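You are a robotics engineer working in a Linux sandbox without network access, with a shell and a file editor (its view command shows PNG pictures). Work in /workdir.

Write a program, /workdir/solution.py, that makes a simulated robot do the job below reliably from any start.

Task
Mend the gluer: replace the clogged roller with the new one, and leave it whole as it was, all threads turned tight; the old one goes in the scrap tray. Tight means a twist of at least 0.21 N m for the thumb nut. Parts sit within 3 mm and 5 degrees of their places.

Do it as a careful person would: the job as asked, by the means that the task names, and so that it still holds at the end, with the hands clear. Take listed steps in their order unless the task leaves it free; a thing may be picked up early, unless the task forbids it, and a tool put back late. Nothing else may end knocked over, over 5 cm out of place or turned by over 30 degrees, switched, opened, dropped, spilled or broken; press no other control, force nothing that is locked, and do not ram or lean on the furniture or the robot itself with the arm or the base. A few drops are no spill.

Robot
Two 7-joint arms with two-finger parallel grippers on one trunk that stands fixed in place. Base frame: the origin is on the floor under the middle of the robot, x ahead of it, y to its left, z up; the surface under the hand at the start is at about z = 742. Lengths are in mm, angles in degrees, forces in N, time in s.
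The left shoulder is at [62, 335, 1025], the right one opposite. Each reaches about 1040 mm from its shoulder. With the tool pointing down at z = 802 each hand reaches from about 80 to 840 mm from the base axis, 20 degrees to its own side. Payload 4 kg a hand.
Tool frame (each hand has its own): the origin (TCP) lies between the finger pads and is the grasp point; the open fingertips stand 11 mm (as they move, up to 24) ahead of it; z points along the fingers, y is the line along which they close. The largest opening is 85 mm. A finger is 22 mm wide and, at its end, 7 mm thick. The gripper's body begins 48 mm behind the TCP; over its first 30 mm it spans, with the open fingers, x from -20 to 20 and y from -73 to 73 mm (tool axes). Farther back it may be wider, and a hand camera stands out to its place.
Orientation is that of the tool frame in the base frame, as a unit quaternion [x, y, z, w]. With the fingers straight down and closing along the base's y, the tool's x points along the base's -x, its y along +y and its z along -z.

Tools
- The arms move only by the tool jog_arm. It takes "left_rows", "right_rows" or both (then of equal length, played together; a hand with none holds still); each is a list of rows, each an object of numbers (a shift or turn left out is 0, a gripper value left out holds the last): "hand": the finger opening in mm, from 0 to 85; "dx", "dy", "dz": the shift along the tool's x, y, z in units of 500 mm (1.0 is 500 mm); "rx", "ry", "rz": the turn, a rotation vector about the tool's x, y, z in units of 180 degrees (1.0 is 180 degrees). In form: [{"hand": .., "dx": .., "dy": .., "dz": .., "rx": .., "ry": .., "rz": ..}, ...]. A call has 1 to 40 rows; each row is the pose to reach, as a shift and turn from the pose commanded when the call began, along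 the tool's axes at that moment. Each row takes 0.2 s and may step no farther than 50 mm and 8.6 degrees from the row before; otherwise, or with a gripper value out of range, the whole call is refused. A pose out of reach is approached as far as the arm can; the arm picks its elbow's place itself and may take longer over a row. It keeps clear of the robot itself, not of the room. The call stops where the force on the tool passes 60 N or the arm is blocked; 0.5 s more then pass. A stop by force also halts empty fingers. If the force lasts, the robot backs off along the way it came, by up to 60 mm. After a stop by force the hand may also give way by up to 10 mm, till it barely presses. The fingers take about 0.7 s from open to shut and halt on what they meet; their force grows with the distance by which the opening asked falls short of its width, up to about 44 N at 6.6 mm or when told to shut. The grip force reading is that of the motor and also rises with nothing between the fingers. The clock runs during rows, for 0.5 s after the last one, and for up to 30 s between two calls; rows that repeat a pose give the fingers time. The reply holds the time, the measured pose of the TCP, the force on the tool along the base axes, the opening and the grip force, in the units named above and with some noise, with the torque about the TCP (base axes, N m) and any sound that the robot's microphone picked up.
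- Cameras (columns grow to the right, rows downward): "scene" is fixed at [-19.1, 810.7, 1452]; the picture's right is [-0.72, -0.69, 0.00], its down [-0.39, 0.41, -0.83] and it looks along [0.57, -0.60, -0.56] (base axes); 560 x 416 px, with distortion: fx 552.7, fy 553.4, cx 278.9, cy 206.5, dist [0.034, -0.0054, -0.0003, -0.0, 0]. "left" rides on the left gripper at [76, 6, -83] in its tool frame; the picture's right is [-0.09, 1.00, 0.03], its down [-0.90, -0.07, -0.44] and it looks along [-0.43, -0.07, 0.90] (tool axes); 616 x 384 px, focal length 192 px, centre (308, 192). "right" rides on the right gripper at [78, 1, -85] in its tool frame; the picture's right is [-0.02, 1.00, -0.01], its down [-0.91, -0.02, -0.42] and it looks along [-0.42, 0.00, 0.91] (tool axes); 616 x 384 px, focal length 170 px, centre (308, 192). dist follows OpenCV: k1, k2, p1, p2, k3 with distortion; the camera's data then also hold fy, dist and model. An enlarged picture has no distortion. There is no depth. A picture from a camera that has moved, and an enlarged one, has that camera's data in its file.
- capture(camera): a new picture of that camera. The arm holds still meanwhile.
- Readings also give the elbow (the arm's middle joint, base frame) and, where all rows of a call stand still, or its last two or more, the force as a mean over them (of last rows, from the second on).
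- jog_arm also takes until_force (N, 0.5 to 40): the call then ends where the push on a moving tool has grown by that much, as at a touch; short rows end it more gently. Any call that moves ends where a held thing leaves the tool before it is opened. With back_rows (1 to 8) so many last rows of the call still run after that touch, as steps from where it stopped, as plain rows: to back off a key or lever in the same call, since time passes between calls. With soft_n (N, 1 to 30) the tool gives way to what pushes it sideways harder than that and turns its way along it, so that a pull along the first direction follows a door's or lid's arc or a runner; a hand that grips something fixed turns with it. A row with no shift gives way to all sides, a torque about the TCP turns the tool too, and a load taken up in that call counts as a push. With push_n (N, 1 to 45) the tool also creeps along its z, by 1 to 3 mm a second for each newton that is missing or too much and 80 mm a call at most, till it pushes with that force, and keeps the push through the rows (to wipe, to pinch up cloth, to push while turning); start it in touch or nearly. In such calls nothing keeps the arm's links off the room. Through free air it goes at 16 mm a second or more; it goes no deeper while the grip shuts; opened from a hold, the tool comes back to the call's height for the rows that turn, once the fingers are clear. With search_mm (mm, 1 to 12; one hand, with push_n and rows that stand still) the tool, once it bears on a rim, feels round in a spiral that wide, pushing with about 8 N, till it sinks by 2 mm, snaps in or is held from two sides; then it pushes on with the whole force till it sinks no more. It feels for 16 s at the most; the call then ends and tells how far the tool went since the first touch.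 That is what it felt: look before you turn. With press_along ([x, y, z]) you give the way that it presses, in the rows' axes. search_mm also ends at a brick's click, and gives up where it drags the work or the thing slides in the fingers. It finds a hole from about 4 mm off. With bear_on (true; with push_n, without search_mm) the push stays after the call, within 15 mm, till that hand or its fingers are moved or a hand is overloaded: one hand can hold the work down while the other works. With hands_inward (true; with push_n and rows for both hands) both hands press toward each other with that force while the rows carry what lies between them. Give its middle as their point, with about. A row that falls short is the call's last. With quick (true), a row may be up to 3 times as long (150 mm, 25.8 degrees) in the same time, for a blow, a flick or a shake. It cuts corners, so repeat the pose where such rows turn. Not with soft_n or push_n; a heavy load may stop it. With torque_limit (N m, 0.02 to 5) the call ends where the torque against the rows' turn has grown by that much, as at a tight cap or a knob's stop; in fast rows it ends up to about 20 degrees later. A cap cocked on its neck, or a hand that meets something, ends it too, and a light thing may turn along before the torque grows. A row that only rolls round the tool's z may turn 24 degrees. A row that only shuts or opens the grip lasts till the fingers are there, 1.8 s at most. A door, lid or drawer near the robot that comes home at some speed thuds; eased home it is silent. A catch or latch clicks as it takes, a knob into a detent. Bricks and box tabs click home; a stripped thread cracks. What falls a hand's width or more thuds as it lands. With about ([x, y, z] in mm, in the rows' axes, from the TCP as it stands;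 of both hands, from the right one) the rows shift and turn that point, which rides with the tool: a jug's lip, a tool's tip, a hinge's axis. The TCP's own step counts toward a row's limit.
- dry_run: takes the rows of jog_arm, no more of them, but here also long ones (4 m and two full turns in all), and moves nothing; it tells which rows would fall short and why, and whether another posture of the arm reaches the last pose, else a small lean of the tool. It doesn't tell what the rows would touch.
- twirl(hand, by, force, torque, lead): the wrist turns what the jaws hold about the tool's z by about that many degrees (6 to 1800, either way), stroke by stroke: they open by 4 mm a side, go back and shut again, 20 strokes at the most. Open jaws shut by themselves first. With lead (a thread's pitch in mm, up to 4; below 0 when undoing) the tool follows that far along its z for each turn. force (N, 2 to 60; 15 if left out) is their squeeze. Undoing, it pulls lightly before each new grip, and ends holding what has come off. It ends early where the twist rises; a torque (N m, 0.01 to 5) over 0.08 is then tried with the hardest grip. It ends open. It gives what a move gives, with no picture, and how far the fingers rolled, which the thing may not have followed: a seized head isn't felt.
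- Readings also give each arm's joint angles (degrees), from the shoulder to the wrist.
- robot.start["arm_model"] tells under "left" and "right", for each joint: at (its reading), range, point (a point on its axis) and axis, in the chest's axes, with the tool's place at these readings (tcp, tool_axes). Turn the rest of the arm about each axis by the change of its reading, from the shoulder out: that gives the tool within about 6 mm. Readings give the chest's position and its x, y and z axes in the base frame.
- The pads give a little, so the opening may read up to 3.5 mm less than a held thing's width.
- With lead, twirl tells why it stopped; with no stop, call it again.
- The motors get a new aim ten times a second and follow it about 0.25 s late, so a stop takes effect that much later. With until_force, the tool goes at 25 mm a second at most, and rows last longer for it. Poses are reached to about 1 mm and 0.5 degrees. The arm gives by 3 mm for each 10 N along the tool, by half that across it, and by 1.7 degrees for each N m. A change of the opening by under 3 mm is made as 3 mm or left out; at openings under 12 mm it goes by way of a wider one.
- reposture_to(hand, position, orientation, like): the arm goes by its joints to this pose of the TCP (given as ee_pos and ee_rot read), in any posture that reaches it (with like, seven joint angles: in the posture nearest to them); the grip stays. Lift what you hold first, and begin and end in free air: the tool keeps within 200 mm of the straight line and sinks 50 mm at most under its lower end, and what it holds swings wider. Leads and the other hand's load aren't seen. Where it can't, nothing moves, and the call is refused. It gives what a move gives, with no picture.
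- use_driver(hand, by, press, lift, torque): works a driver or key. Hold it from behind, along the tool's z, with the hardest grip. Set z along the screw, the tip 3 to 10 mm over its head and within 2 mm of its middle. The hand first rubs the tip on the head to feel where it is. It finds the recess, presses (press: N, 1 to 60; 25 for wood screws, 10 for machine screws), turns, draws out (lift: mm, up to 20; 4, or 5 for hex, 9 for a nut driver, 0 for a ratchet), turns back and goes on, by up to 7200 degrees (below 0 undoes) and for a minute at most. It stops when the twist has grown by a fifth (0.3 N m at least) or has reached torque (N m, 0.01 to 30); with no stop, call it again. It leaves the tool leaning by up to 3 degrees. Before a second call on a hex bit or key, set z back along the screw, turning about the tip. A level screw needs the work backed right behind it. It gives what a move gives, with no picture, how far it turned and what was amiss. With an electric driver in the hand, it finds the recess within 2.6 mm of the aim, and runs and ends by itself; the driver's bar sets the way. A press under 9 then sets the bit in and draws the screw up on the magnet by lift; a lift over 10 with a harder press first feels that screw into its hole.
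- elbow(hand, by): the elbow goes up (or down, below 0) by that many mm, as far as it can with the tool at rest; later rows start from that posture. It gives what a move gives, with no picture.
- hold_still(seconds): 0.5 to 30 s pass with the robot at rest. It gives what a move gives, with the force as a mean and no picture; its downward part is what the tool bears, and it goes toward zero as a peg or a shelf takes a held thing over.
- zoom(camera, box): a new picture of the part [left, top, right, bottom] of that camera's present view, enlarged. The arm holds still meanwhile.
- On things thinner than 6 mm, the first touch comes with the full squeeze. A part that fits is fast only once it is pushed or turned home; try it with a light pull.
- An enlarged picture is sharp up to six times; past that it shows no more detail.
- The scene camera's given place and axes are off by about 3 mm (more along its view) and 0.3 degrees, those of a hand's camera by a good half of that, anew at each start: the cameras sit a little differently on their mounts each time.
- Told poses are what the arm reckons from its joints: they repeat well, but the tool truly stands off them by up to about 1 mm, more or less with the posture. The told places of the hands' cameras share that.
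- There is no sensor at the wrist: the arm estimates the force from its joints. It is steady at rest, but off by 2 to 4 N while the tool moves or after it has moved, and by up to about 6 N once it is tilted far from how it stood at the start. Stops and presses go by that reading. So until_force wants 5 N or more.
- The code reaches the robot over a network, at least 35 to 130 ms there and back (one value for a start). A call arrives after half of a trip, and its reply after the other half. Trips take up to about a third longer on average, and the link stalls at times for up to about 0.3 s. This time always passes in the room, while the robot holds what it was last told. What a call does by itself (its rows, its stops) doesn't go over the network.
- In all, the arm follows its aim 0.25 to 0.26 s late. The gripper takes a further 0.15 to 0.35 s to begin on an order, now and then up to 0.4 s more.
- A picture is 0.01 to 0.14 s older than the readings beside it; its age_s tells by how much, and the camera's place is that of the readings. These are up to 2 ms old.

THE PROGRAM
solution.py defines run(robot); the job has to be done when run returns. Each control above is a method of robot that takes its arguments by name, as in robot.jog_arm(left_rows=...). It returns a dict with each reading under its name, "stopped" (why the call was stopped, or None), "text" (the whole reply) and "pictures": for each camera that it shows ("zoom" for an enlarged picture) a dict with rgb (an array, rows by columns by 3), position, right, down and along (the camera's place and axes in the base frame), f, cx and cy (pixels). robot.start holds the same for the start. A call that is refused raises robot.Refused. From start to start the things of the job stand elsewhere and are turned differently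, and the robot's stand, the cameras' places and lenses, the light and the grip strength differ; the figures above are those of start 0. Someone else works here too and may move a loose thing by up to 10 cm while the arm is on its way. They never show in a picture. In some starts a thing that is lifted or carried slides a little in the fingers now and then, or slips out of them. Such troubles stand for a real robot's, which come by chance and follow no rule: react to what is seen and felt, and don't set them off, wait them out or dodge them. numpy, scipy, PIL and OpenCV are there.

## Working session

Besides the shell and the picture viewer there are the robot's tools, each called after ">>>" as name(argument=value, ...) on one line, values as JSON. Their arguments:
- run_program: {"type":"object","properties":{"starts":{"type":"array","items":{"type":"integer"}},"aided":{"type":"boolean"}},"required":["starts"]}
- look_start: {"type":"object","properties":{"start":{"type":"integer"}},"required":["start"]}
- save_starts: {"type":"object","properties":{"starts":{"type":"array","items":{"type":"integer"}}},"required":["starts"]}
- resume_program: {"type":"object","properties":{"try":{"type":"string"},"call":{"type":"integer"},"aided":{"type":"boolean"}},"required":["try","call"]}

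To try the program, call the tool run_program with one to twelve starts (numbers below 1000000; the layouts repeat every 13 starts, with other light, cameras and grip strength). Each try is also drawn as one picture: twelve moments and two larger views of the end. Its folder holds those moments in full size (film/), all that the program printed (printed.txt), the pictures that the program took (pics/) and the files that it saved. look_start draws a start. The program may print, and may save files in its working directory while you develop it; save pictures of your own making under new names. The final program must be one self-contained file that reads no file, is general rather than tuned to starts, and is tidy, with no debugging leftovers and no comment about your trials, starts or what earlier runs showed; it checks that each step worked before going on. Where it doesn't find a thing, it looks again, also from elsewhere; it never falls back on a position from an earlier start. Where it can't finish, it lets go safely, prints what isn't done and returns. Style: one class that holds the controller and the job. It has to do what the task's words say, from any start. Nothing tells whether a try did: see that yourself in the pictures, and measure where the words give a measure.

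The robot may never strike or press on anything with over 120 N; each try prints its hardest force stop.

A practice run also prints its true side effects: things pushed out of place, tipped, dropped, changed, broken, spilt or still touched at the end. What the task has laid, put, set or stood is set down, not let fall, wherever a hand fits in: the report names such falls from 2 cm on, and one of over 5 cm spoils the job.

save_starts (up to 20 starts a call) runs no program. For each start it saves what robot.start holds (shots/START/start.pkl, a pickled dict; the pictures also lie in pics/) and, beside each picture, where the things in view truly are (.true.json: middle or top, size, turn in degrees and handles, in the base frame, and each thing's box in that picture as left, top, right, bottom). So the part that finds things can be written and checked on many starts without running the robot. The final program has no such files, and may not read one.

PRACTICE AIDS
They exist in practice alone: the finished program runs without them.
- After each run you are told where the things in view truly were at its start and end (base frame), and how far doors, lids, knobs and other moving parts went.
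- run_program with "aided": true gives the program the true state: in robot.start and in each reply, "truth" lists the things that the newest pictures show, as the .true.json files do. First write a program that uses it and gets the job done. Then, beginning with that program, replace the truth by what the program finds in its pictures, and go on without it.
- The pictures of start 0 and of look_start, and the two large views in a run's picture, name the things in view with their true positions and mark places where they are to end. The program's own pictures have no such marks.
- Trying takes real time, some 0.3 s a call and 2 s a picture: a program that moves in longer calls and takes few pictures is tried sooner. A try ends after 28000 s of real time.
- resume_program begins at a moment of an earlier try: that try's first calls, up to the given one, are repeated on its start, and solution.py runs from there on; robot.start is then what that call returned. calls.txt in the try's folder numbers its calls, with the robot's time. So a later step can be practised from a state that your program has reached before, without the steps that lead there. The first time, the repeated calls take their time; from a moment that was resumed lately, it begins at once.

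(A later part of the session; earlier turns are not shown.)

View /workdir/v/a.png

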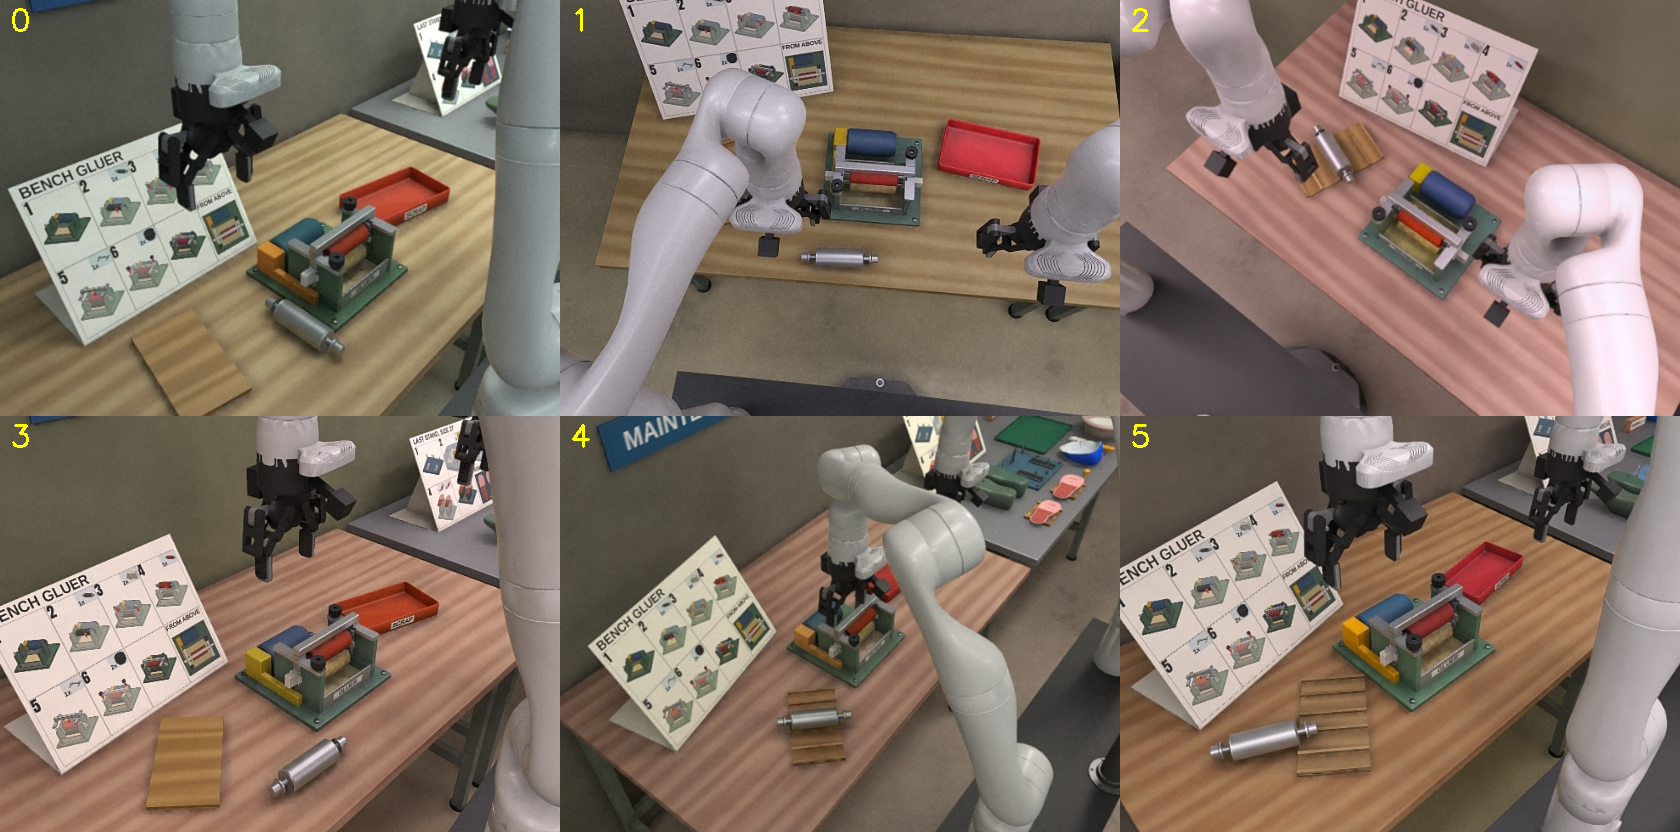

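View /workdir/v/b.png

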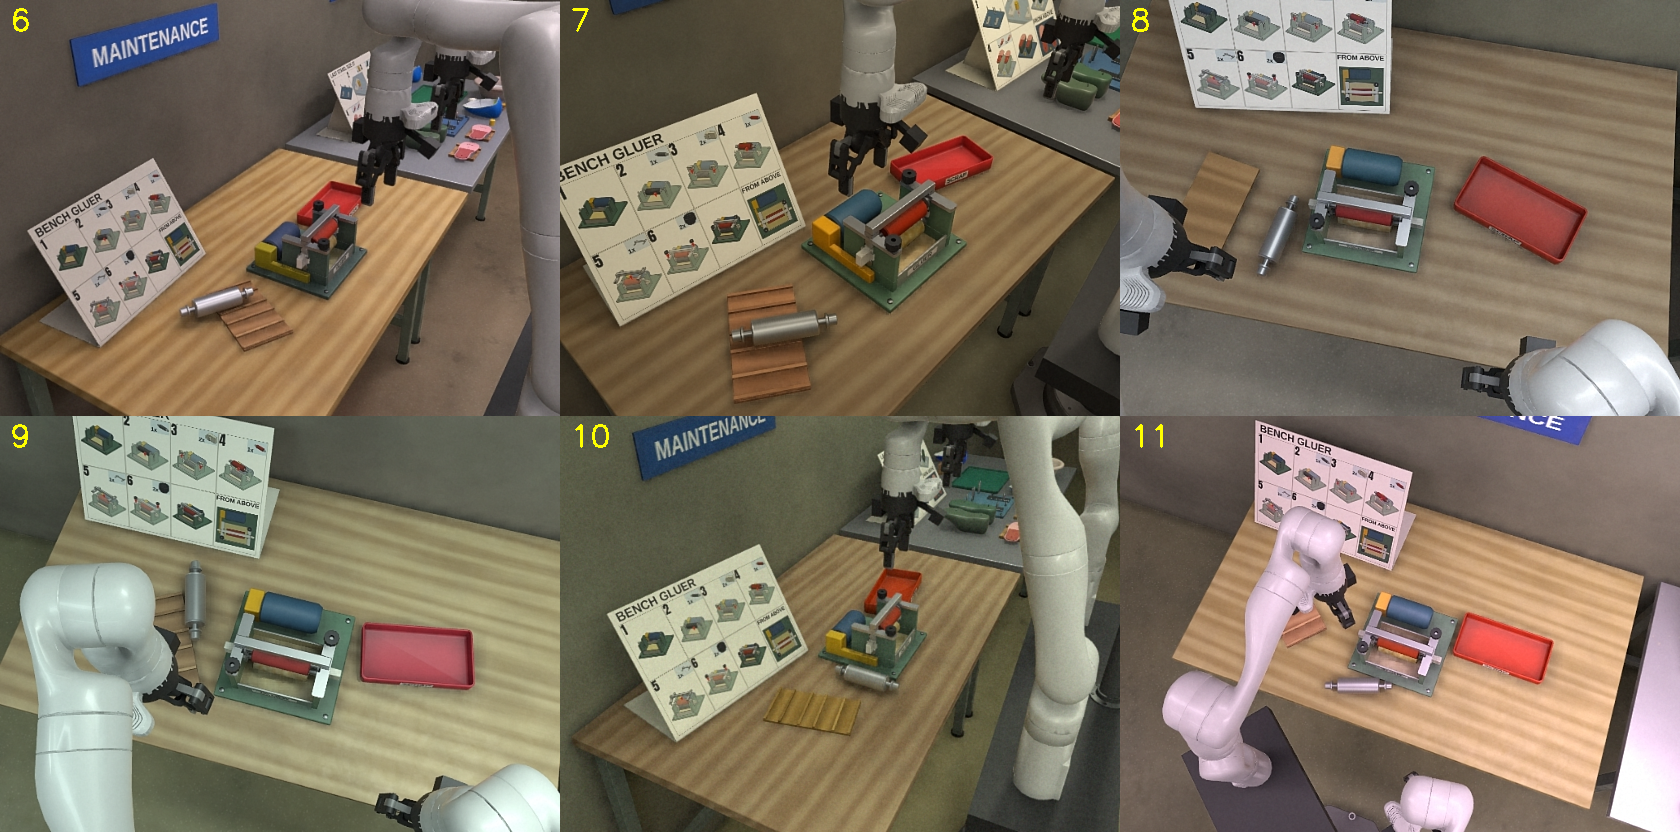

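```bash
cd /workdir; python3 -c "
import json
for i in range(20):
    seen={}
    for c in ['scene','left','right']:
        for t in json.load(open(f'shots/{i}/pics/000_{c}.true.json'))['things']:
            k=(t['name'],tuple(t.get('centre',t.get('top'))))
            seen[k]=t
    print('---',i)
    for k in sorted(seen):
        t=seen[k]; print('  ',k,t['size'],t['yaw'],t.get('tilt'),t.get('foot_top_z'))
"
```

```text
--- 0
   ('bridge bar', (451.0, 155.0, 858.0)) [174.0, 117.0, 30.0] -90.0 0 [843.0, 873.0]
   ('clogged roller', (451.0, 155.0, 789.0)) [166.0, 41.0, 41.0] -90.0 1 [768.0, 811.0]
   ('leaflet', (739.0, 380.0, 866.0)) [393.0, 180.0, 248.0] -91.0 0 [742.0, 991.0]
   ('new roller', (411.0, 304.0, 763.0)) [166.0, 41.0, 41.0] -180.0 0 [742.0, 784.0]
   ('pressure roller', (450.0, 155.0, 833.0)) [166.0, 41.0, 41.0] -90.0 1 [812.0, 854.0]
   ('roller cradle', (498.0, 482.0, 748.0)) [113.0, 202.0, 11.0] -101.0 180 [742.0, 753.0]
   ('scrap tray', (522.0, -133.0, 746.0)) [220.0, 116.0] -101.0 None None
   ('scrap tray', (522.0, -133.0, 761.0)) [231.0, 129.0, 38.0] -101.0 0 [742.0, 780.0]
   ('spacer block', (450.0, 242.0, 811.0)) [41.0, 28.0, 25.0] 90.0 0 [799.0, 823.0]
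   ('spacer block', (451.0, 68.0, 811.0)) [41.0, 28.0, 25.0] -90.0 0 [799.0, 823.0]
   ('thumb nut', (405.0, 231.0, 861.0)) [27.0, 27.0, 19.0] -1.0 0 [852.0, 871.0]
   ('thumb nut', (496.0, 78.0, 860.0)) [27.0, 27.0, 19.0] -90.0 0 [850.0, 869.0]
--- 1
   ('bridge bar', (602.0, 96.0, 863.0)) [175.0, 118.0, 30.0] -89.0 0 [848.0, 878.0]
   ('clogged roller', (602.0, 96.0, 794.0)) [168.0, 42.0, 42.0] -89.0 2 [773.0, 815.0]
   ('new roller', (427.0, 155.0, 767.0)) [168.0, 42.0, 42.0] -86.0 0 [746.0, 788.0]
   ('pressure roller', (601.0, 96.0, 837.0)) [168.0, 42.0, 42.0] -89.0 1 [816.0, 858.0]
   ('roller cradle', (598.0, 421.0, 752.0)) [114.0, 204.0, 11.0] -63.0 0 [746.0, 757.0]
   ('scrap tray', (717.0, -172.0, 750.0)) [211.0, 117.0] -99.0 None None
   ('spacer block', (600.0, 184.0, 816.0)) [42.0, 29.0, 25.0] 91.0 0 [803.0, 828.0]
   ('spacer block', (603.0, 9.0, 816.0)) [42.0, 29.0, 25.0] -89.0 0 [803.0, 828.0]
   ('thumb nut', (555.0, 173.0, 866.0)) [27.0, 27.0, 19.0] -146.0 0 [856.0, 875.0]
   ('thumb nut', (649.0, 20.0, 865.0)) [27.0, 27.0, 19.0] -89.0 0 [855.0, 874.0]
--- 2
   ('bridge bar', (527.0, -100.0, 854.0)) [183.0, 123.0, 32.0] -91.0 0 [838.0, 870.0]
   ('clogged roller', (527.0, -100.0, 782.0)) [175.0, 43.0, 43.0] -91.0 2 [759.0, 804.0]
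   ('new roller', (572.0, 193.0, 760.0)) [175.0, 43.0, 43.0] 68.0 0 [738.0, 781.0]
   ('pressure roller', (527.0, -100.0, 827.0)) [175.0, 43.0, 43.0] -91.0 1 [805.0, 849.0]
   ('scrap tray', (633.0, -402.0, 736.0)) [215.0, 110.0] -72.0 None None
   ('scrap tray', (633.0, -402.0, 751.0)) [226.0, 122.0, 37.0] -72.0 0 [732.0, 769.0]
   ('spacer block', (525.0, -191.0, 804.0)) [44.0, 30.0, 26.0] -91.0 0 [791.0, 817.0]
   ('spacer block', (528.0, -8.0, 804.0)) [44.0, 30.0, 26.0] 89.0 0 [791.0, 817.0]
   ('thumb nut', (481.0, -18.0, 856.0)) [28.0, 28.0, 20.0] 98.0 0 [846.0, 866.0]
   ('thumb nut', (574.0, -181.0, 856.0)) [28.0, 28.0, 20.0] 33.0 0 [846.0, 866.0]
--- 3
   ('bridge bar', (503.0, 114.0, 857.0)) [172.0, 116.0, 30.0] -96.0 0 [842.0, 872.0]
   ('clogged roller', (502.0, 114.0, 789.0)) [165.0, 41.0, 41.0] -96.0 1 [768.0, 810.0]
   ('leaflet', (790.0, 377.0, 867.0)) [395.0, 181.0, 249.0] -90.0 0 [742.0, 992.0]
   ('new roller', (389.0, 318.0, 763.0)) [165.0, 41.0, 41.0] -98.0 0 [742.0, 783.0]
   ('pressure roller', (502.0, 114.0, 832.0)) [165.0, 41.0, 41.0] -96.0 1 [811.0, 853.0]
   ('roller cradle', (562.0, 424.0, 748.0)) [112.0, 201.0, 11.0] 42.0 180 [742.0, 753.0]
   ('scrap tray', (543.0, -184.0, 745.0)) [213.0, 112.0] -111.0 None None
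   ('scrap tray', (543.0, -184.0, 759.0)) [224.0, 124.0, 32.0] -111.0 0 [742.0, 775.0]
   ('spacer block', (494.0, 28.0, 810.0)) [41.0, 28.0, 24.0] -96.0 0 [798.0, 823.0]
   ('spacer block', (511.0, 200.0, 810.0)) [41.0, 28.0, 24.0] 84.0 0 [798.0, 823.0]
   ('thumb nut', (465.0, 194.0, 859.0)) [27.0, 27.0, 19.0] -96.0 0 [849.0, 868.0]
   ('thumb nut', (540.0, 34.0, 859.0)) [27.0, 27.0, 19.0] 33.0 0 [850.0, 869.0]
--- 4
   ('bridge bar', (599.0, 37.0, 848.0)) [177.0, 119.0, 31.0] -88.0 0 [833.0, 864.0]
   ('clogged roller', (599.0, 37.0, 779.0)) [169.0, 42.0, 42.0] -88.0 1 [757.0, 800.0]
   ('leaflet', (849.0, 356.0, 865.0)) [424.0, 194.0, 268.0] -77.0 0 [731.0, 999.0]
   ('new roller', (520.0, 294.0, 758.0)) [169.0, 42.0, 42.0] 47.0 0 [737.0, 779.0]
   ('pressure roller', (599.0, 37.0, 823.0)) [169.0, 42.0, 42.0] -88.0 1 [801.0, 844.0]
   ('roller cradle', (520.0, 294.0, 736.0)) [115.0, 206.0, 11.0] -133.0 0 [731.0, 742.0]
   ('scrap tray', (694.0, -273.0, 735.0)) [229.0, 107.0] -92.0 None None
   ('scrap tray', (694.0, -273.0, 750.0)) [242.0, 119.0, 37.0] -92.0 0 [731.0, 768.0]
   ('spacer block', (596.0, 125.0, 801.0)) [42.0, 29.0, 25.0] 92.0 0 [788.0, 813.0]
   ('spacer block', (602.0, -52.0, 801.0)) [42.0, 29.0, 25.0] -88.0 0 [788.0, 813.0]
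   ('thumb nut', (550.0, 113.0, 850.0)) [27.0, 27.0, 19.0] -88.0 0 [841.0, 860.0]
   ('thumb nut', (648.0, -39.0, 850.0)) [27.0, 27.0, 19.0] -88.0 0 [841.0, 860.0]
--- 5
   ('bridge bar', (502.0, 214.0, 875.0)) [192.0, 129.0, 33.0] -89.0 0 [858.0, 891.0]
   ('clogged roller', (501.0, 214.0, 799.0)) [183.0, 45.0, 45.0] -89.0 1 [776.0, 822.0]
   ('new roller', (522.0, 583.0, 773.0)) [183.0, 45.0, 45.0] -117.0 3 [745.0, 801.0]
   ('pressure roller', (501.0, 214.0, 847.0)) [183.0, 45.0, 45.0] -89.0 1 [823.0, 870.0]
   ('roller cradle', (490.0, 460.0, 753.0)) [125.0, 223.0, 12.0] -126.0 0 [747.0, 759.0]
   ('scrap tray', (616.0, -89.0, 750.0)) [214.0, 105.0] -80.0 None None
   ('scrap tray', (616.0, -89.0, 763.0)) [225.0, 117.0, 33.0] -80.0 0 [747.0, 780.0]
   ('spacer block', (499.0, 310.0, 823.0)) [46.0, 31.0, 27.0] 91.0 0 [809.0, 836.0]
   ('spacer block', (503.0, 118.0, 823.0)) [46.0, 31.0, 27.0] -89.0 0 [809.0, 836.0]
   ('thumb nut', (450.0, 298.0, 877.0)) [30.0, 30.0, 21.0] -89.0 0 [866.0, 887.0]
   ('thumb nut', (554.0, 131.0, 878.0)) [30.0, 30.0, 21.0] -29.0 0 [868.0, 889.0]
--- 6
   ('bridge bar', (651.0, -22.0, 870.0)) [180.0, 122.0, 31.0] -86.0 0 [854.0, 885.0]
   ('clogged roller', (651.0, -22.0, 798.0)) [173.0, 43.0, 43.0] -86.0 1 [777.0, 820.0]
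   ('new roller', (749.0, 264.0, 777.0)) [173.0, 43.0, 43.0] -119.0 0 [755.0, 798.0]
   ('pressure roller', (651.0, -22.0, 843.0)) [173.0, 43.0, 43.0] -86.0 1 [822.0, 865.0]
   ('scrap tray', (763.0, -290.0, 753.0)) [234.0, 116.0] -84.0 None None
   ('spacer block', (645.0, 68.0, 821.0)) [43.0, 29.0, 25.0] 94.0 0 [808.0, 834.0]
   ('spacer block', (657.0, -112.0, 821.0)) [43.0, 29.0, 25.0] -86.0 0 [808.0, 834.0]
   ('thumb nut', (599.0, 54.0, 872.0)) [28.0, 28.0, 20.0] 143.0 0 [863.0, 882.0]
   ('thumb nut', (704.0, -98.0, 872.0)) [28.0, 28.0, 20.0] -86.0 0 [862.0, 881.0]
--- 7
   ('bridge bar', (510.0, 411.0, 873.0)) [199.0, 134.0, 35.0] -97.0 0 [856.0, 891.0]
   ('clogged roller', (509.0, 411.0, 795.0)) [191.0, 47.0, 47.0] -97.0 1 [771.0, 819.0]
   ('leaflet', (866.0, 651.0, 878.0)) [434.0, 199.0, 274.0] -103.0 0 [741.0, 1015.0]
   ('new roller', (558.0, 711.0, 771.0)) [191.0, 47.0, 47.0] -131.0 2 [747.0, 796.0]
   ('pressure roller', (509.0, 411.0, 844.0)) [191.0, 47.0, 47.0] -97.0 1 [820.0, 868.0]
   ('roller cradle', (583.0, 738.0, 747.0)) [130.0, 232.0, 12.0] -131.0 0 [741.0, 753.0]
   ('scrap tray', (583.0, 90.0, 745.0)) [229.0, 109.0] -113.0 None None
   ('scrap tray', (583.0, 90.0, 759.0)) [241.0, 121.0, 37.0] -113.0 0 [741.0, 778.0]
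   ('spacer block', (497.0, 312.0, 820.0)) [47.0, 32.0, 28.0] -97.0 0 [805.0, 834.0]
   ('spacer block', (521.0, 510.0, 820.0)) [47.0, 32.0, 28.0] 83.0 0 [805.0, 834.0]
   ('thumb nut', (469.0, 504.0, 876.0)) [31.0, 31.0, 22.0] -97.0 0 [865.0, 886.0]
   ('thumb nut', (551.0, 317.0, 877.0)) [31.0, 31.0, 22.0] -159.0 0 [866.0, 888.0]
--- 8
   ('bridge bar', (655.0, 231.0, 863.0)) [177.0, 120.0, 31.0] -91.0 0 [848.0, 879.0]
   ('clogged roller', (655.0, 231.0, 793.0)) [170.0, 42.0, 42.0] -91.0 1 [772.0, 815.0]
   ('new roller', (599.0, 399.0, 766.0)) [170.0, 42.0, 42.0] 170.0 0 [745.0, 787.0]
   ('pressure roller', (655.0, 231.0, 837.0)) [170.0, 42.0, 42.0] -91.0 1 [816.0, 859.0]
   ('roller cradle', (643.0, 547.0, 751.0)) [116.0, 206.0, 11.0] 79.0 180 [745.0, 756.0]
   ('scrap tray', (730.0, -64.0, 748.0)) [225.0, 112.0] -111.0 None None
   ('spacer block', (653.0, 143.0, 815.0)) [42.0, 29.0, 25.0] -91.0 0 [803.0, 828.0]
   ('spacer block', (657.0, 320.0, 815.0)) [42.0, 29.0, 25.0] 89.0 0 [803.0, 828.0]
   ('thumb nut', (611.0, 310.0, 866.0)) [27.0, 27.0, 19.0] 79.0 0 [856.0, 875.0]
   ('thumb nut', (700.0, 152.0, 866.0)) [27.0, 27.0, 19.0] -105.0 0 [856.0, 876.0]
--- 9
   ('bridge bar', (596.0, 359.0, 862.0)) [196.0, 132.0, 34.0] -84.0 0 [845.0, 879.0]
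   ('clogged roller', (596.0, 359.0, 785.0)) [188.0, 47.0, 47.0] -84.0 1 [761.0, 809.0]
   ('new roller', (675.0, 596.0, 755.0)) [188.0, 47.0, 47.0] 24.0 167 [727.0, 783.0]
   ('pressure roller', (596.0, 359.0, 834.0)) [188.0, 47.0, 47.0] -84.0 1 [810.0, 857.0]
   ('scrap tray', (725.0, 98.0, 735.0)) [225.0, 115.0] -74.0 None None
   ('spacer block', (585.0, 456.0, 809.0)) [47.0, 32.0, 28.0] 96.0 0 [795.0, 823.0]
   ('spacer block', (606.0, 261.0, 809.0)) [47.0, 32.0, 28.0] -84.0 0 [795.0, 823.0]
   ('thumb nut', (536.0, 439.0, 866.0)) [30.0, 30.0, 21.0] 0.0 0 [855.0, 877.0]
   ('thumb nut', (656.0, 278.0, 865.0)) [30.0, 30.0, 21.0] 119.0 0 [855.0, 876.0]
--- 10
   ('bridge bar', (492.0, 38.0, 854.0)) [172.0, 116.0, 30.0] -92.0 0 [839.0, 868.0]
   ('clogged roller', (491.0, 38.0, 786.0)) [165.0, 41.0, 41.0] -92.0 2 [765.0, 807.0]
   ('new roller', (479.0, 192.0, 759.0)) [165.0, 41.0, 41.0] 179.0 0 [739.0, 780.0]
   ('pressure roller', (491.0, 38.0, 828.0)) [165.0, 41.0, 41.0] -92.0 1 [808.0, 849.0]
   ('roller cradle', (552.0, 333.0, 744.0)) [112.0, 200.0, 11.0] -79.0 0 [739.0, 750.0]
   ('scrap tray', (566.0, -232.0, 742.0)) [228.0, 110.0] -84.0 None None
   ('scrap tray', (566.0, -232.0, 757.0)) [240.0, 122.0, 35.0] -84.0 0 [739.0, 774.0]
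   ('spacer block', (487.0, -48.0, 807.0)) [41.0, 28.0, 24.0] -92.0 0 [795.0, 819.0]
   ('spacer block', (495.0, 124.0, 807.0)) [41.0, 28.0, 24.0] 87.0 0 [795.0, 819.0]
   ('thumb nut', (450.0, 115.0, 856.0)) [27.0, 27.0, 19.0] -9.0 0 [846.0, 865.0]
   ('thumb nut', (533.0, -40.0, 857.0)) [27.0, 27.0, 19.0] 169.0 0 [848.0, 867.0]
--- 11
   ('bridge bar', (548.0, 393.0, 870.0)) [189.0, 127.0, 33.0] -52.0 0 [853.0, 886.0]
   ('clogged roller', (548.0, 393.0, 795.0)) [181.0, 45.0, 45.0] -52.0 2 [772.0, 818.0]
   ('new roller', (403.0, 372.0, 767.0)) [181.0, 45.0, 45.0] -32.0 0 [744.0, 789.0]
   ('pressure roller', (547.0, 393.0, 842.0)) [181.0, 45.0, 45.0] -52.0 1 [820.0, 865.0]
   ('scrap tray', (800.0, 254.0, 747.0)) [244.0, 117.0] -52.0 None None
   ('spacer block', (489.0, 467.0, 819.0)) [45.0, 31.0, 27.0] 128.0 0 [805.0, 832.0]
   ('spacer block', (606.0, 319.0, 819.0)) [45.0, 31.0, 27.0] -52.0 0 [805.0, 832.0]
   ('thumb nut', (458.0, 428.0, 873.0)) [29.0, 29.0, 21.0] -6.0 0 [863.0, 884.0]
   ('thumb nut', (638.0, 359.0, 873.0)) [29.0, 29.0, 21.0] -23.0 0 [863.0, 884.0]
--- 12
   ('bridge bar', (490.0, 87.0, 863.0)) [170.0, 115.0, 30.0] -86.0 0 [848.0, 878.0]
   ('clogged roller', (490.0, 87.0, 796.0)) [163.0, 40.0, 40.0] -86.0 1 [775.0, 817.0]
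   ('new roller', (607.0, 370.0, 776.0)) [163.0, 40.0, 40.0] 84.0 15 [751.0, 800.0]
   ('pressure roller', (490.0, 87.0, 838.0)) [163.0, 40.0, 40.0] -86.0 1 [818.0, 859.0]
   ('roller cradle', (563.0, 342.0, 755.0)) [111.0, 198.0, 11.0] -100.0 0 [750.0, 760.0]
   ('scrap tray', (594.0, -195.0, 753.0)) [230.0, 107.0] -100.0 None None
   ('scrap tray', (594.0, -195.0, 768.0)) [243.0, 119.0, 37.0] -100.0 0 [750.0, 787.0]
   ('spacer block', (484.0, 173.0, 817.0)) [41.0, 28.0, 24.0] 94.0 0 [805.0, 829.0]
   ('spacer block', (495.0, 2.0, 817.0)) [41.0, 28.0, 24.0] -86.0 0 [805.0, 829.0]
   ('thumb nut', (441.0, 160.0, 866.0)) [26.0, 26.0, 19.0] 79.0 0 [856.0, 875.0]
   ('thumb nut', (539.0, 15.0, 866.0)) [26.0, 26.0, 19.0] -34.0 0 [857.0, 876.0]
--- 13
   ('bridge bar', (451.0, 155.0, 858.0)) [174.0, 117.0, 30.0] -90.0 0 [843.0, 873.0]
   ('clogged roller', (451.0, 155.0, 789.0)) [166.0, 41.0, 41.0] -90.0 1 [768.0, 811.0]
   ('leaflet', (739.0, 380.0, 866.0)) [393.0, 180.0, 248.0] -91.0 0 [742.0, 991.0]
   ('new roller', (411.0, 304.0, 763.0)) [166.0, 41.0, 41.0] -180.0 0 [742.0, 784.0]
   ('pressure roller', (450.0, 155.0, 833.0)) [166.0, 41.0, 41.0] -90.0 1 [812.0, 854.0]
   ('roller cradle', (498.0, 482.0, 748.0)) [113.0, 202.0, 11.0] -101.0 180 [742.0, 753.0]
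   ('scrap tray', (522.0, -133.0, 746.0)) [220.0, 116.0] -101.0 None None
   ('scrap tray', (522.0, -133.0, 761.0)) [231.0, 129.0, 38.0] -101.0 0 [742.0, 780.0]
   ('spacer block', (450.0, 242.0, 811.0)) [41.0, 28.0, 25.0] 90.0 0 [799.0, 823.0]
   ('spacer block', (451.0, 68.0, 811.0)) [41.0, 28.0, 25.0] -90.0 0 [799.0, 823.0]
   ('thumb nut', (405.0, 231.0, 861.0)) [27.0, 27.0, 19.0] -1.0 0 [852.0, 871.0]
   ('thumb nut', (496.0, 78.0, 860.0)) [27.0, 27.0, 19.0] -90.0 0 [850.0, 869.0]
--- 14
   ('bridge bar', (602.0, 96.0, 863.0)) [175.0, 118.0, 30.0] -89.0 0 [848.0, 878.0]
   ('clogged roller', (602.0, 96.0, 794.0)) [168.0, 42.0, 42.0] -89.0 2 [773.0, 815.0]
   ('new roller', (427.0, 155.0, 767.0)) [168.0, 42.0, 42.0] -86.0 0 [746.0, 788.0]
   ('pressure roller', (601.0, 96.0, 837.0)) [168.0, 42.0, 42.0] -89.0 1 [816.0, 858.0]
   ('roller cradle', (598.0, 421.0, 752.0)) [114.0, 204.0, 11.0] -63.0 0 [746.0, 757.0]
   ('scrap tray', (717.0, -172.0, 750.0)) [211.0, 117.0] -99.0 None None
   ('scrap tray', (717.0, -172.0, 764.0)) [222.0, 130.0, 35.0] -99.0 0 [746.0, 781.0]
   ('spacer block', (600.0, 184.0, 816.0)) [42.0, 29.0, 25.0] 91.0 0 [803.0, 828.0]
   ('spacer block', (603.0, 9.0, 816.0)) [42.0, 29.0, 25.0] -89.0 0 [803.0, 828.0]
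   ('thumb nut', (555.0, 173.0, 866.0)) [27.0, 27.0, 19.0] -146.0 0 [856.0, 875.0]
   ('thumb nut', (649.0, 20.0, 865.0)) [27.0, 27.0, 19.0] -89.0 0 [855.0, 874.0]
--- 15
   ('bridge bar', (527.0, -99.0, 854.0)) [183.0, 123.0, 32.0] -91.0 0 [838.0, 870.0]
   ('clogged roller', (527.0, -99.0, 782.0)) [175.0, 43.0, 43.0] -91.0 2 [759.0, 804.0]
   ('new roller', (572.0, 193.0, 760.0)) [175.0, 43.0, 43.0] 68.0 0 [738.0, 781.0]
   ('pressure roller', (527.0, -99.0, 827.0)) [175.0, 43.0, 43.0] -91.0 1 [805.0, 849.0]
   ('roller cradle', (572.0, 193.0, 738.0)) [119.0, 213.0, 11.0] -112.0 0 [732.0, 744.0]
   ('scrap tray', (633.0, -402.0, 736.0)) [215.0, 110.0] -72.0 None None
   ('spacer block', (525.0, -191.0, 804.0)) [44.0, 30.0, 26.0] -91.0 0 [791.0, 817.0]
   ('spacer block', (528.0, -8.0, 804.0)) [44.0, 30.0, 26.0] 89.0 0 [791.0, 817.0]
   ('thumb nut', (481.0, -18.0, 856.0)) [28.0, 28.0, 20.0] 98.0 0 [846.0, 866.0]
   ('thumb nut', (574.0, -181.0, 856.0)) [28.0, 28.0, 20.0] 33.0 0 [846.0, 866.0]
--- 16
   ('bridge bar', (503.0, 114.0, 857.0)) [172.0, 116.0, 30.0] -96.0 0 [842.0, 872.0]
   ('clogged roller', (502.0, 114.0, 789.0)) [165.0, 41.0, 41.0] -96.0 1 [768.0, 810.0]
   ('leaflet', (790.0, 377.0, 867.0)) [395.0, 181.0, 249.0] -90.0 0 [742.0, 992.0]
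   ('new roller', (389.0, 318.0, 763.0)) [165.0, 41.0, 41.0] -98.0 0 [742.0, 783.0]
   ('pressure roller', (502.0, 114.0, 832.0)) [165.0, 41.0, 41.0] -96.0 1 [811.0, 853.0]
   ('roller cradle', (562.0, 424.0, 748.0)) [112.0, 201.0, 11.0] 42.0 180 [742.0, 753.0]
   ('scrap tray', (543.0, -184.0, 745.0)) [213.0, 112.0] -111.0 None None
   ('scrap tray', (543.0, -184.0, 759.0)) [224.0, 124.0, 32.0] -111.0 0 [742.0, 775.0]
   ('spacer block', (494.0, 28.0, 810.0)) [41.0, 28.0, 24.0] -96.0 0 [798.0, 823.0]
   ('spacer block', (511.0, 200.0, 810.0)) [41.0, 28.0, 24.0] 84.0 0 [798.0, 823.0]
   ('thumb nut', (465.0, 194.0, 859.0)) [27.0, 27.0, 19.0] -96.0 0 [849.0, 868.0]
   ('thumb nut', (540.0, 34.0, 859.0)) [27.0, 27.0, 19.0] 33.0 0 [850.0, 869.0]
--- 17
   ('bridge bar', (599.0, 37.0, 848.0)) [177.0, 119.0, 31.0] -88.0 0 [833.0, 864.0]
   ('clogged roller', (599.0, 37.0, 779.0)) [169.0, 42.0, 42.0] -88.0 1 [757.0, 800.0]
   ('new roller', (520.0, 294.0, 758.0)) [169.0, 42.0, 42.0] 47.0 0 [737.0, 779.0]
   ('pressure roller', (599.0, 37.0, 823.0)) [169.0, 42.0, 42.0] -88.0 1 [801.0, 844.0]
   ('roller cradle', (520.0, 294.0, 736.0)) [115.0, 206.0, 11.0] -133.0 0 [731.0, 742.0]
   ('scrap tray', (694.0, -273.0, 735.0)) [229.0, 107.0] -92.0 None None
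   ('spacer block', (596.0, 125.0, 801.0)) [42.0, 29.0, 25.0] 92.0 0 [788.0, 813.0]
   ('spacer block', (602.0, -52.0, 801.0)) [42.0, 29.0, 25.0] -88.0 0 [788.0, 813.0]
   ('thumb nut', (550.0, 113.0, 850.0)) [27.0, 27.0, 19.0] -88.0 0 [841.0, 860.0]
   ('thumb nut', (648.0, -39.0, 850.0)) [27.0, 27.0, 19.0] -88.0 0 [841.0, 860.0]
--- 18
   ('bridge bar', (502.0, 214.0, 875.0)) [192.0, 129.0, 33.0] -89.0 0 [858.0, 891.0]
   ('clogged roller', (501.0, 214.0, 799.0)) [183.0, 45.0, 45.0] -89.0 1 [776.0, 822.0]
   ('leaflet', (793.0, 470.0, 884.0)) [435.0, 199.0, 275.0] -74.0 0 [747.0, 1022.0]
   ('new roller', (522.0, 582.0, 773.0)) [183.0, 45.0, 45.0] -117.0 3 [745.0, 801.0]
   ('pressure roller', (501.0, 214.0, 847.0)) [183.0, 45.0, 45.0] -89.0 1 [823.0, 870.0]
   ('roller cradle', (490.0, 460.0, 753.0)) [125.0, 223.0, 12.0] -126.0 0 [747.0, 759.0]
   ('scrap tray', (616.0, -89.0, 750.0)) [214.0, 105.0] -80.0 None None
   ('scrap tray', (616.0, -89.0, 763.0)) [225.0, 117.0, 33.0] -80.0 0 [747.0, 780.0]
   ('spacer block', (499.0, 310.0, 823.0)) [46.0, 31.0, 27.0] 91.0 0 [809.0, 836.0]
   ('spacer block', (503.0, 118.0, 823.0)) [46.0, 31.0, 27.0] -89.0 0 [809.0, 836.0]
   ('thumb nut', (450.0, 298.0, 877.0)) [30.0, 30.0, 21.0] -89.0 0 [866.0, 887.0]
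   ('thumb nut', (554.0, 131.0, 878.0)) [30.0, 30.0, 21.0] -29.0 0 [868.0, 889.0]
--- 19
   ('bridge bar', (651.0, -22.0, 870.0)) [180.0, 122.0, 31.0] -86.0 0 [854.0, 885.0]
   ('clogged roller', (651.0, -22.0, 798.0)) [173.0, 43.0, 43.0] -86.0 1 [777.0, 820.0]
   ('new roller', (749.0, 264.0, 777.0)) [173.0, 43.0, 43.0] -119.0 0 [755.0, 798.0]
   ('pressure roller', (651.0, -22.0, 843.0)) [173.0, 43.0, 43.0] -86.0 1 [822.0, 865.0]
   ('roller cradle', (687.0, 235.0, 755.0)) [118.0, 210.0, 11.0] -117.0 0 [750.0, 761.0]
   ('scrap tray', (763.0, -290.0, 753.0)) [234.0, 116.0] -84.0 None None
   ('spacer block', (645.0, 68.0, 821.0)) [43.0, 29.0, 25.0] 94.0 0 [808.0, 834.0]
   ('spacer block', (657.0, -112.0, 821.0)) [43.0, 29.0, 25.0] -86.0 0 [808.0, 834.0]
   ('thumb nut', (599.0, 54.0, 872.0)) [28.0, 28.0, 20.0] 143.0 0 [863.0, 882.0]
   ('thumb nut', (704.0, -98.0, 872.0)) [28.0, 28.0, 20.0] -86.0 0 [862.0, 881.0]
```

```bash
cd /workdir; mkdir -p dev; cat > dev/base.py <<'EOF'
import numpy as np, cv2, pickle
from scipy.spatial.transform import Rotation as Rot

def Rz(d):
    return Rot.from_euler('z', d, degrees=True).as_matrix()
DOWN = np.diag([-1.0, 1.0, -1.0])
def down(yaw=0.0):
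    return Rz(yaw) @ DOWN

class B:
    def __init__(s, robot):
        s.r = robot; s.st = dict(robot.start); s.n = 0
        s.cmd = {h: s.pose(h) for h in ('left', 'right')}
        s.truth = {}
        s.note(robot.start)
    def note(s, rep):
        for k, v in rep.items():
            s.st[k] = v
        return rep
    def pose(s, h):
        return np.array(s.st[h + '_ee_pos'], float), Rot.from_quat(s.st[h + '_ee_rot']).as_matrix()
    def rows(s, h, p, R, step=45., turn=8., hand=None, minrows=1):
        p0, R0 = s.cmd[h]
        d = R0.T @ (np.array(p, float) - p0); rv = Rot.from_matrix(R0.T @ R).as_rotvec(degrees=True)
        n = max(minrows, int(np.ceil(max(np.linalg.norm(d) / step, np.linalg.norm(rv) / turn))))
        out = []
        for i in range(1, n + 1):
            a = i / n
            row = dict(zip(('dx', 'dy', 'dz', 'rx', 'ry', 'rz'), map(float, np.r_[d * a / 500, rv * a / 180])))
            if hand is not None: row['hand'] = float(hand)
            out.append(row)
        return out
    def move(s, h, p, R=None, step=45., turn=8., hand=None, hold=0, **kw):
        if R is None: R = s.cmd[h][1]
        rows = s.rows(h, p, R, step, turn, hand)
        rows += [rows[-1]] * hold
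        rep = s.note(s.r.jog_arm(**{h + '_rows': rows}, **kw))
        if rep['stopped'] or any(k in kw for k in ('push_n', 'soft_n')):
            s.cmd[h] = s.pose(h)
        else:
            s.cmd[h] = (np.array(p, float), R)
        q, Q = s.pose(h)
        print(h, 'move', np.round(p, 1), 'err', np.round(q - p, 2), np.round(Rot.from_matrix(Q @ R.T).as_rotvec(degrees=True), 2), 'F', rep[h + '_force'], rep[h+'_moment'], 'w', rep[h + '_grip_width'], rep[h+'_grasp_force'], 'stop', rep['stopped'], 't', rep['clock'])
        return rep
    def grip(s, h, w, **kw):
        return s.move(h, s.cmd[h][0], hand=w, **kw)
    def save(s, pic, name):
        pickle.dump(pic, open(f'{name}.pkl', 'wb'))
        cv2.imwrite(f'{name}.png', pic['rgb'][:, :, ::-1])
    def cap(s, cam, name=None):
        rep = s.note(s.r.capture(camera=cam)); pic = rep['pictures'][cam]
        if name: s.save(dict(pic, truth=rep.get('truth')), name)
        return pic
    def zoom(s, cam, box, name=None):
        rep = s.note(s.r.zoom(camera=cam, box=[int(b) for b in box])); pic = rep['pictures']['zoom']
        if name: s.save(dict(pic, truth=rep.get('truth')), name)
        return pic
    def things(s, name):
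        return [t for t in s.st['truth'] if t['name'] == name]

def proj(pic, P):
    d = np.asarray(P, float) - pic['position']
    z = d @ pic['along']
    return np.stack([pic['cx'] + pic['f'] * (d @ pic['right']) / z, pic['cy'] + pic['f'] * (d @ pic['down']) / z], -1)
EOF
cat > dev/e1.py <<'EOF'
def run(robot):
    b = B(robot)
    print(robot.start['truth'])
    print([a for a in dir(robot) if not a.startswith('_')])
    c = np.array([451,155,830.])
    b.zoom('scene', [0,120,260,350], 'leaf0')
    p = b.zoom('scene', [240,190,420,340], 'sc')
    print({k:(v if k!='rgb' else v.shape) for k,v in p.items()})
    print(b.st['text'])
    b.move('right', [373,-300,1100], down(0))
    b.move('left', [520,380,1050], Rot.from_euler('y',-30,degrees=True).as_matrix()@down(0))
    p=b.cap('left','l0')
    u=proj(p,[739,380,866])
    b.zoom('left',[u[0]-150,u[1]-100,u[0]+150,u[1]+100],'l1')
    b.move('left', [480,380,1100], Rot.from_euler('y',-55,degrees=True).as_matrix()@down(0))
    p=b.cap('left','l2')
    for i,dy in enumerate((-100,100)):
        u=proj(p,[739,380+dy,866])
        b.zoom('left',[u[0]-85,max(0,u[1]-85),u[0]+85,u[1]+85],f'l3{i}')
    for i,(yaw,off) in enumerate([(0,(60,0)),(0,(-60,0)),(-90,(0,70)),(-90,(0,-80)),(90,(0,-70)),(45,(-30,-30))]):
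        if yaw==90: b.move('left', c+[0,0,130], down(0))
        b.move('left', c+[off[0],off[1],100], down(yaw))
        p=b.cap('left',f'g{i}')
        u=proj(p,c)
        p=b.zoom('left',[u[0]-150,max(0,u[1]-110),u[0]+150,u[1]+110],f'z{i}')
        print({k:(v if k!='rgb' else v.shape) for k,v in p.items()})
EOF
cat dev/base.py dev/e1.py > solution.py
```

```text
(no output)
```

>>> run_program(starts=[0], aided=true)

```text
start 0: the program ran to its end; ended at 25 s after 29 calls; force stops 0; side effects: none; picture: runs/002_start0/film.png
truly, at the start (base frame, mm): new roller middle [411.0, 304.0, 763.0], turned -180.0 degrees; pressure roller middle [450.0, 155.0, 833.0], turned -90.0 degrees; spacer block middle [451.0, 68.0, 811.0], turned -90.0 degrees; spacer block middle [450.0, 242.0, 811.0], turned 90.0 degrees; bridge bar middle [451.0, 155.0, 858.0], turned -90.0 degrees; thumb nut middle [496.0, 78.0, 860.0], turned -90.0 degrees; thumb nut middle [405.0, 231.0, 861.0], turned -1.0 degrees; clogged roller middle [451.0, 155.0, 789.0], turned -90.0 degrees; scrap tray top [522.0, -133.0, 746.0], turned -101.0 degrees; roller cradle middle [498.0, 482.0, 748.0], turned -101.0 degrees; scrap tray middle [522.0, -133.0, 761.0], turned -101.0 degrees; leaflet middle [739.0, 380.0, 866.0], turned -91.0 degrees
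truly, at the end (base frame, mm): new roller middle [411.0, 304.0, 763.0], turned -180.0 degrees; pressure roller middle [450.0, 155.0, 833.0], turned -90.0 degrees; spacer block middle [451.0, 68.0, 811.0], turned -90.0 degrees; spacer block middle [450.0, 242.0, 811.0], turned 90.0 degrees; bridge bar middle [451.0, 155.0, 858.0], turned -90.0 degrees; thumb nut middle [496.0, 78.0, 860.0], turned -90.0 degrees; thumb nut middle [405.0, 231.0, 861.0], turned -1.0 degrees; clogged roller middle [451.0, 155.0, 789.0], turned -90.0 degrees; scrap tray top [522.0, -133.0, 746.0], turned -101.0 degrees; leaflet middle [739.0, 380.0, 866.0], turned -91.0 degrees; roller cradle middle [498.0, 482.0, 748.0], turned -101.0 degrees; scrap tray middle [522.0, -133.0, 761.0], turned -101.0 degrees
, 0.18] w 85.3 0.0 stop None t 5.9
left move [511. 155. 930.] err [-0.1  0.5 -0.7] [0.   0.23 0.11] F [0.0, 1.4, 0.6] [-0.37, 0.21, 0.09] w 85.3 0.1 stop None t 10.4
{'position': array([ 436.1,  160.4, 1012. ]), 'right': array([ 0.0882,  0.9956, -0.0313]), 'down': array([ 0.8973, -0.0659,  0.4366]), 'along': array([ 0.4326, -0.0665, -0.8991]), 'f': 335.1, 'cx': 306.3, 'cy': 322.9, 'age_s': 0.099, 'rgb': (384, 616, 3)}
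left move [391. 155. 930.] err [-0.5  0.4  0.2] [-0.23  0.    0.11] F [1.2, 1.8, -1.4] [-0.2, 0.4, 0.07] w 85.3 0.1 stop None t 11.8
{'position': array([ 315.8,  160.2, 1013.1]), 'right': array([ 0.0889,  0.9955, -0.0321]), 'down': array([ 0.8961, -0.066 ,  0.4389]), 'along': array([ 0.4348, -0.0678, -0.898 ]), 'f': 335.1, 'cx': 290.5, 'cy': 130.9, 'age_s': 0.09, 'rgb': (384, 616, 3)}
left move [451. 225. 930.] err [0.2 0.2 0. ] [ 0.16  0.   -0.  ] F [1.9, -0.5, 0.1] [-0.06, 0.32, 0.12] w 85.3 0.0 stop None t 15.0
{'position': array([ 455.8,  300.2, 1013. ]), 'right': array([ 0.9955, -0.0902, -0.0287]), 'down': array([-0.0686, -0.8967,  0.4373]), 'along': array([-0.0652, -0.4334, -0.8988]), 'f': 335.1, 'cx': 288.8, 'cy': 118.7, 'age_s': 0.106, 'rgb': (384, 616, 3)}
left move [451.  75. 930.] err [ 0.1  0.8 -0.3] [ 0.  0. -0.] F [1.4, 1.1, 0.2] [-0.24, 0.4, 0.23] w 85.3 0.0 stop None t 17.3
{'position': array([ 455.8,  150.7, 1012.5]), 'right': array([ 0.9955, -0.0893, -0.0301]), 'down': array([-0.0671, -0.8958,  0.4393]), 'along': array([-0.0661, -0.4353, -0.8979]), 'f': 364.9, 'cx': 308.0, 'cy': 365.0, 'age_s': 0.077, 'rgb': (384, 616, 3)}
left move [451. 155. 960.] err [-0.2  0.   0.3] [ 0.   -0.23 -0.23] F [-0.2, 1.1, 1.1] [-0.32, -0.12, 0.14] w 85.3 0.0 stop None t 21.1
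left move [451.  85. 930.] err [ 0.4 44.1 18.7] [  0.17   0.17 -56.17] F [0.5, -0.7, 2.1] [0.06, 0.15, 0.21] w 85.3 0.1 stop None t 23.0
{'position': array([ 386.6,   91.5, 1031.7]), 'right': array([-0.4789,  0.8775, -0.0264]), 'down': array([0.783 , 0.4405, 0.4392]), 'along': array([ 0.397 ,  0.1896, -0.8981]), 'f': 335.1, 'cx': 262.6, 'cy': 207.7, 'age_s': 0.109, 'rgb': (384, 616, 3)}
left move [421. 125. 930.] err [46.7 51.2 18.3] [ -0.22  -0.09 -56.25] F [0.5, -1.3, -0.3] [0.09, 0.0, 0.06] w 85.3 0.0 stop None t 24.9
{'position': array([ 395.3,  195.8, 1031.3]), 'right': array([ 0.2814,  0.959 , -0.0327]), 'down': array([ 0.8654, -0.2388,  0.4406]), 'along': array([ 0.4148, -0.1523, -0.8971]), 'f': 335.1, 'cx': 335.9, 'cy': 242.6, 'age_s': 0.108, 'rgb': (384, 616, 3)}
```

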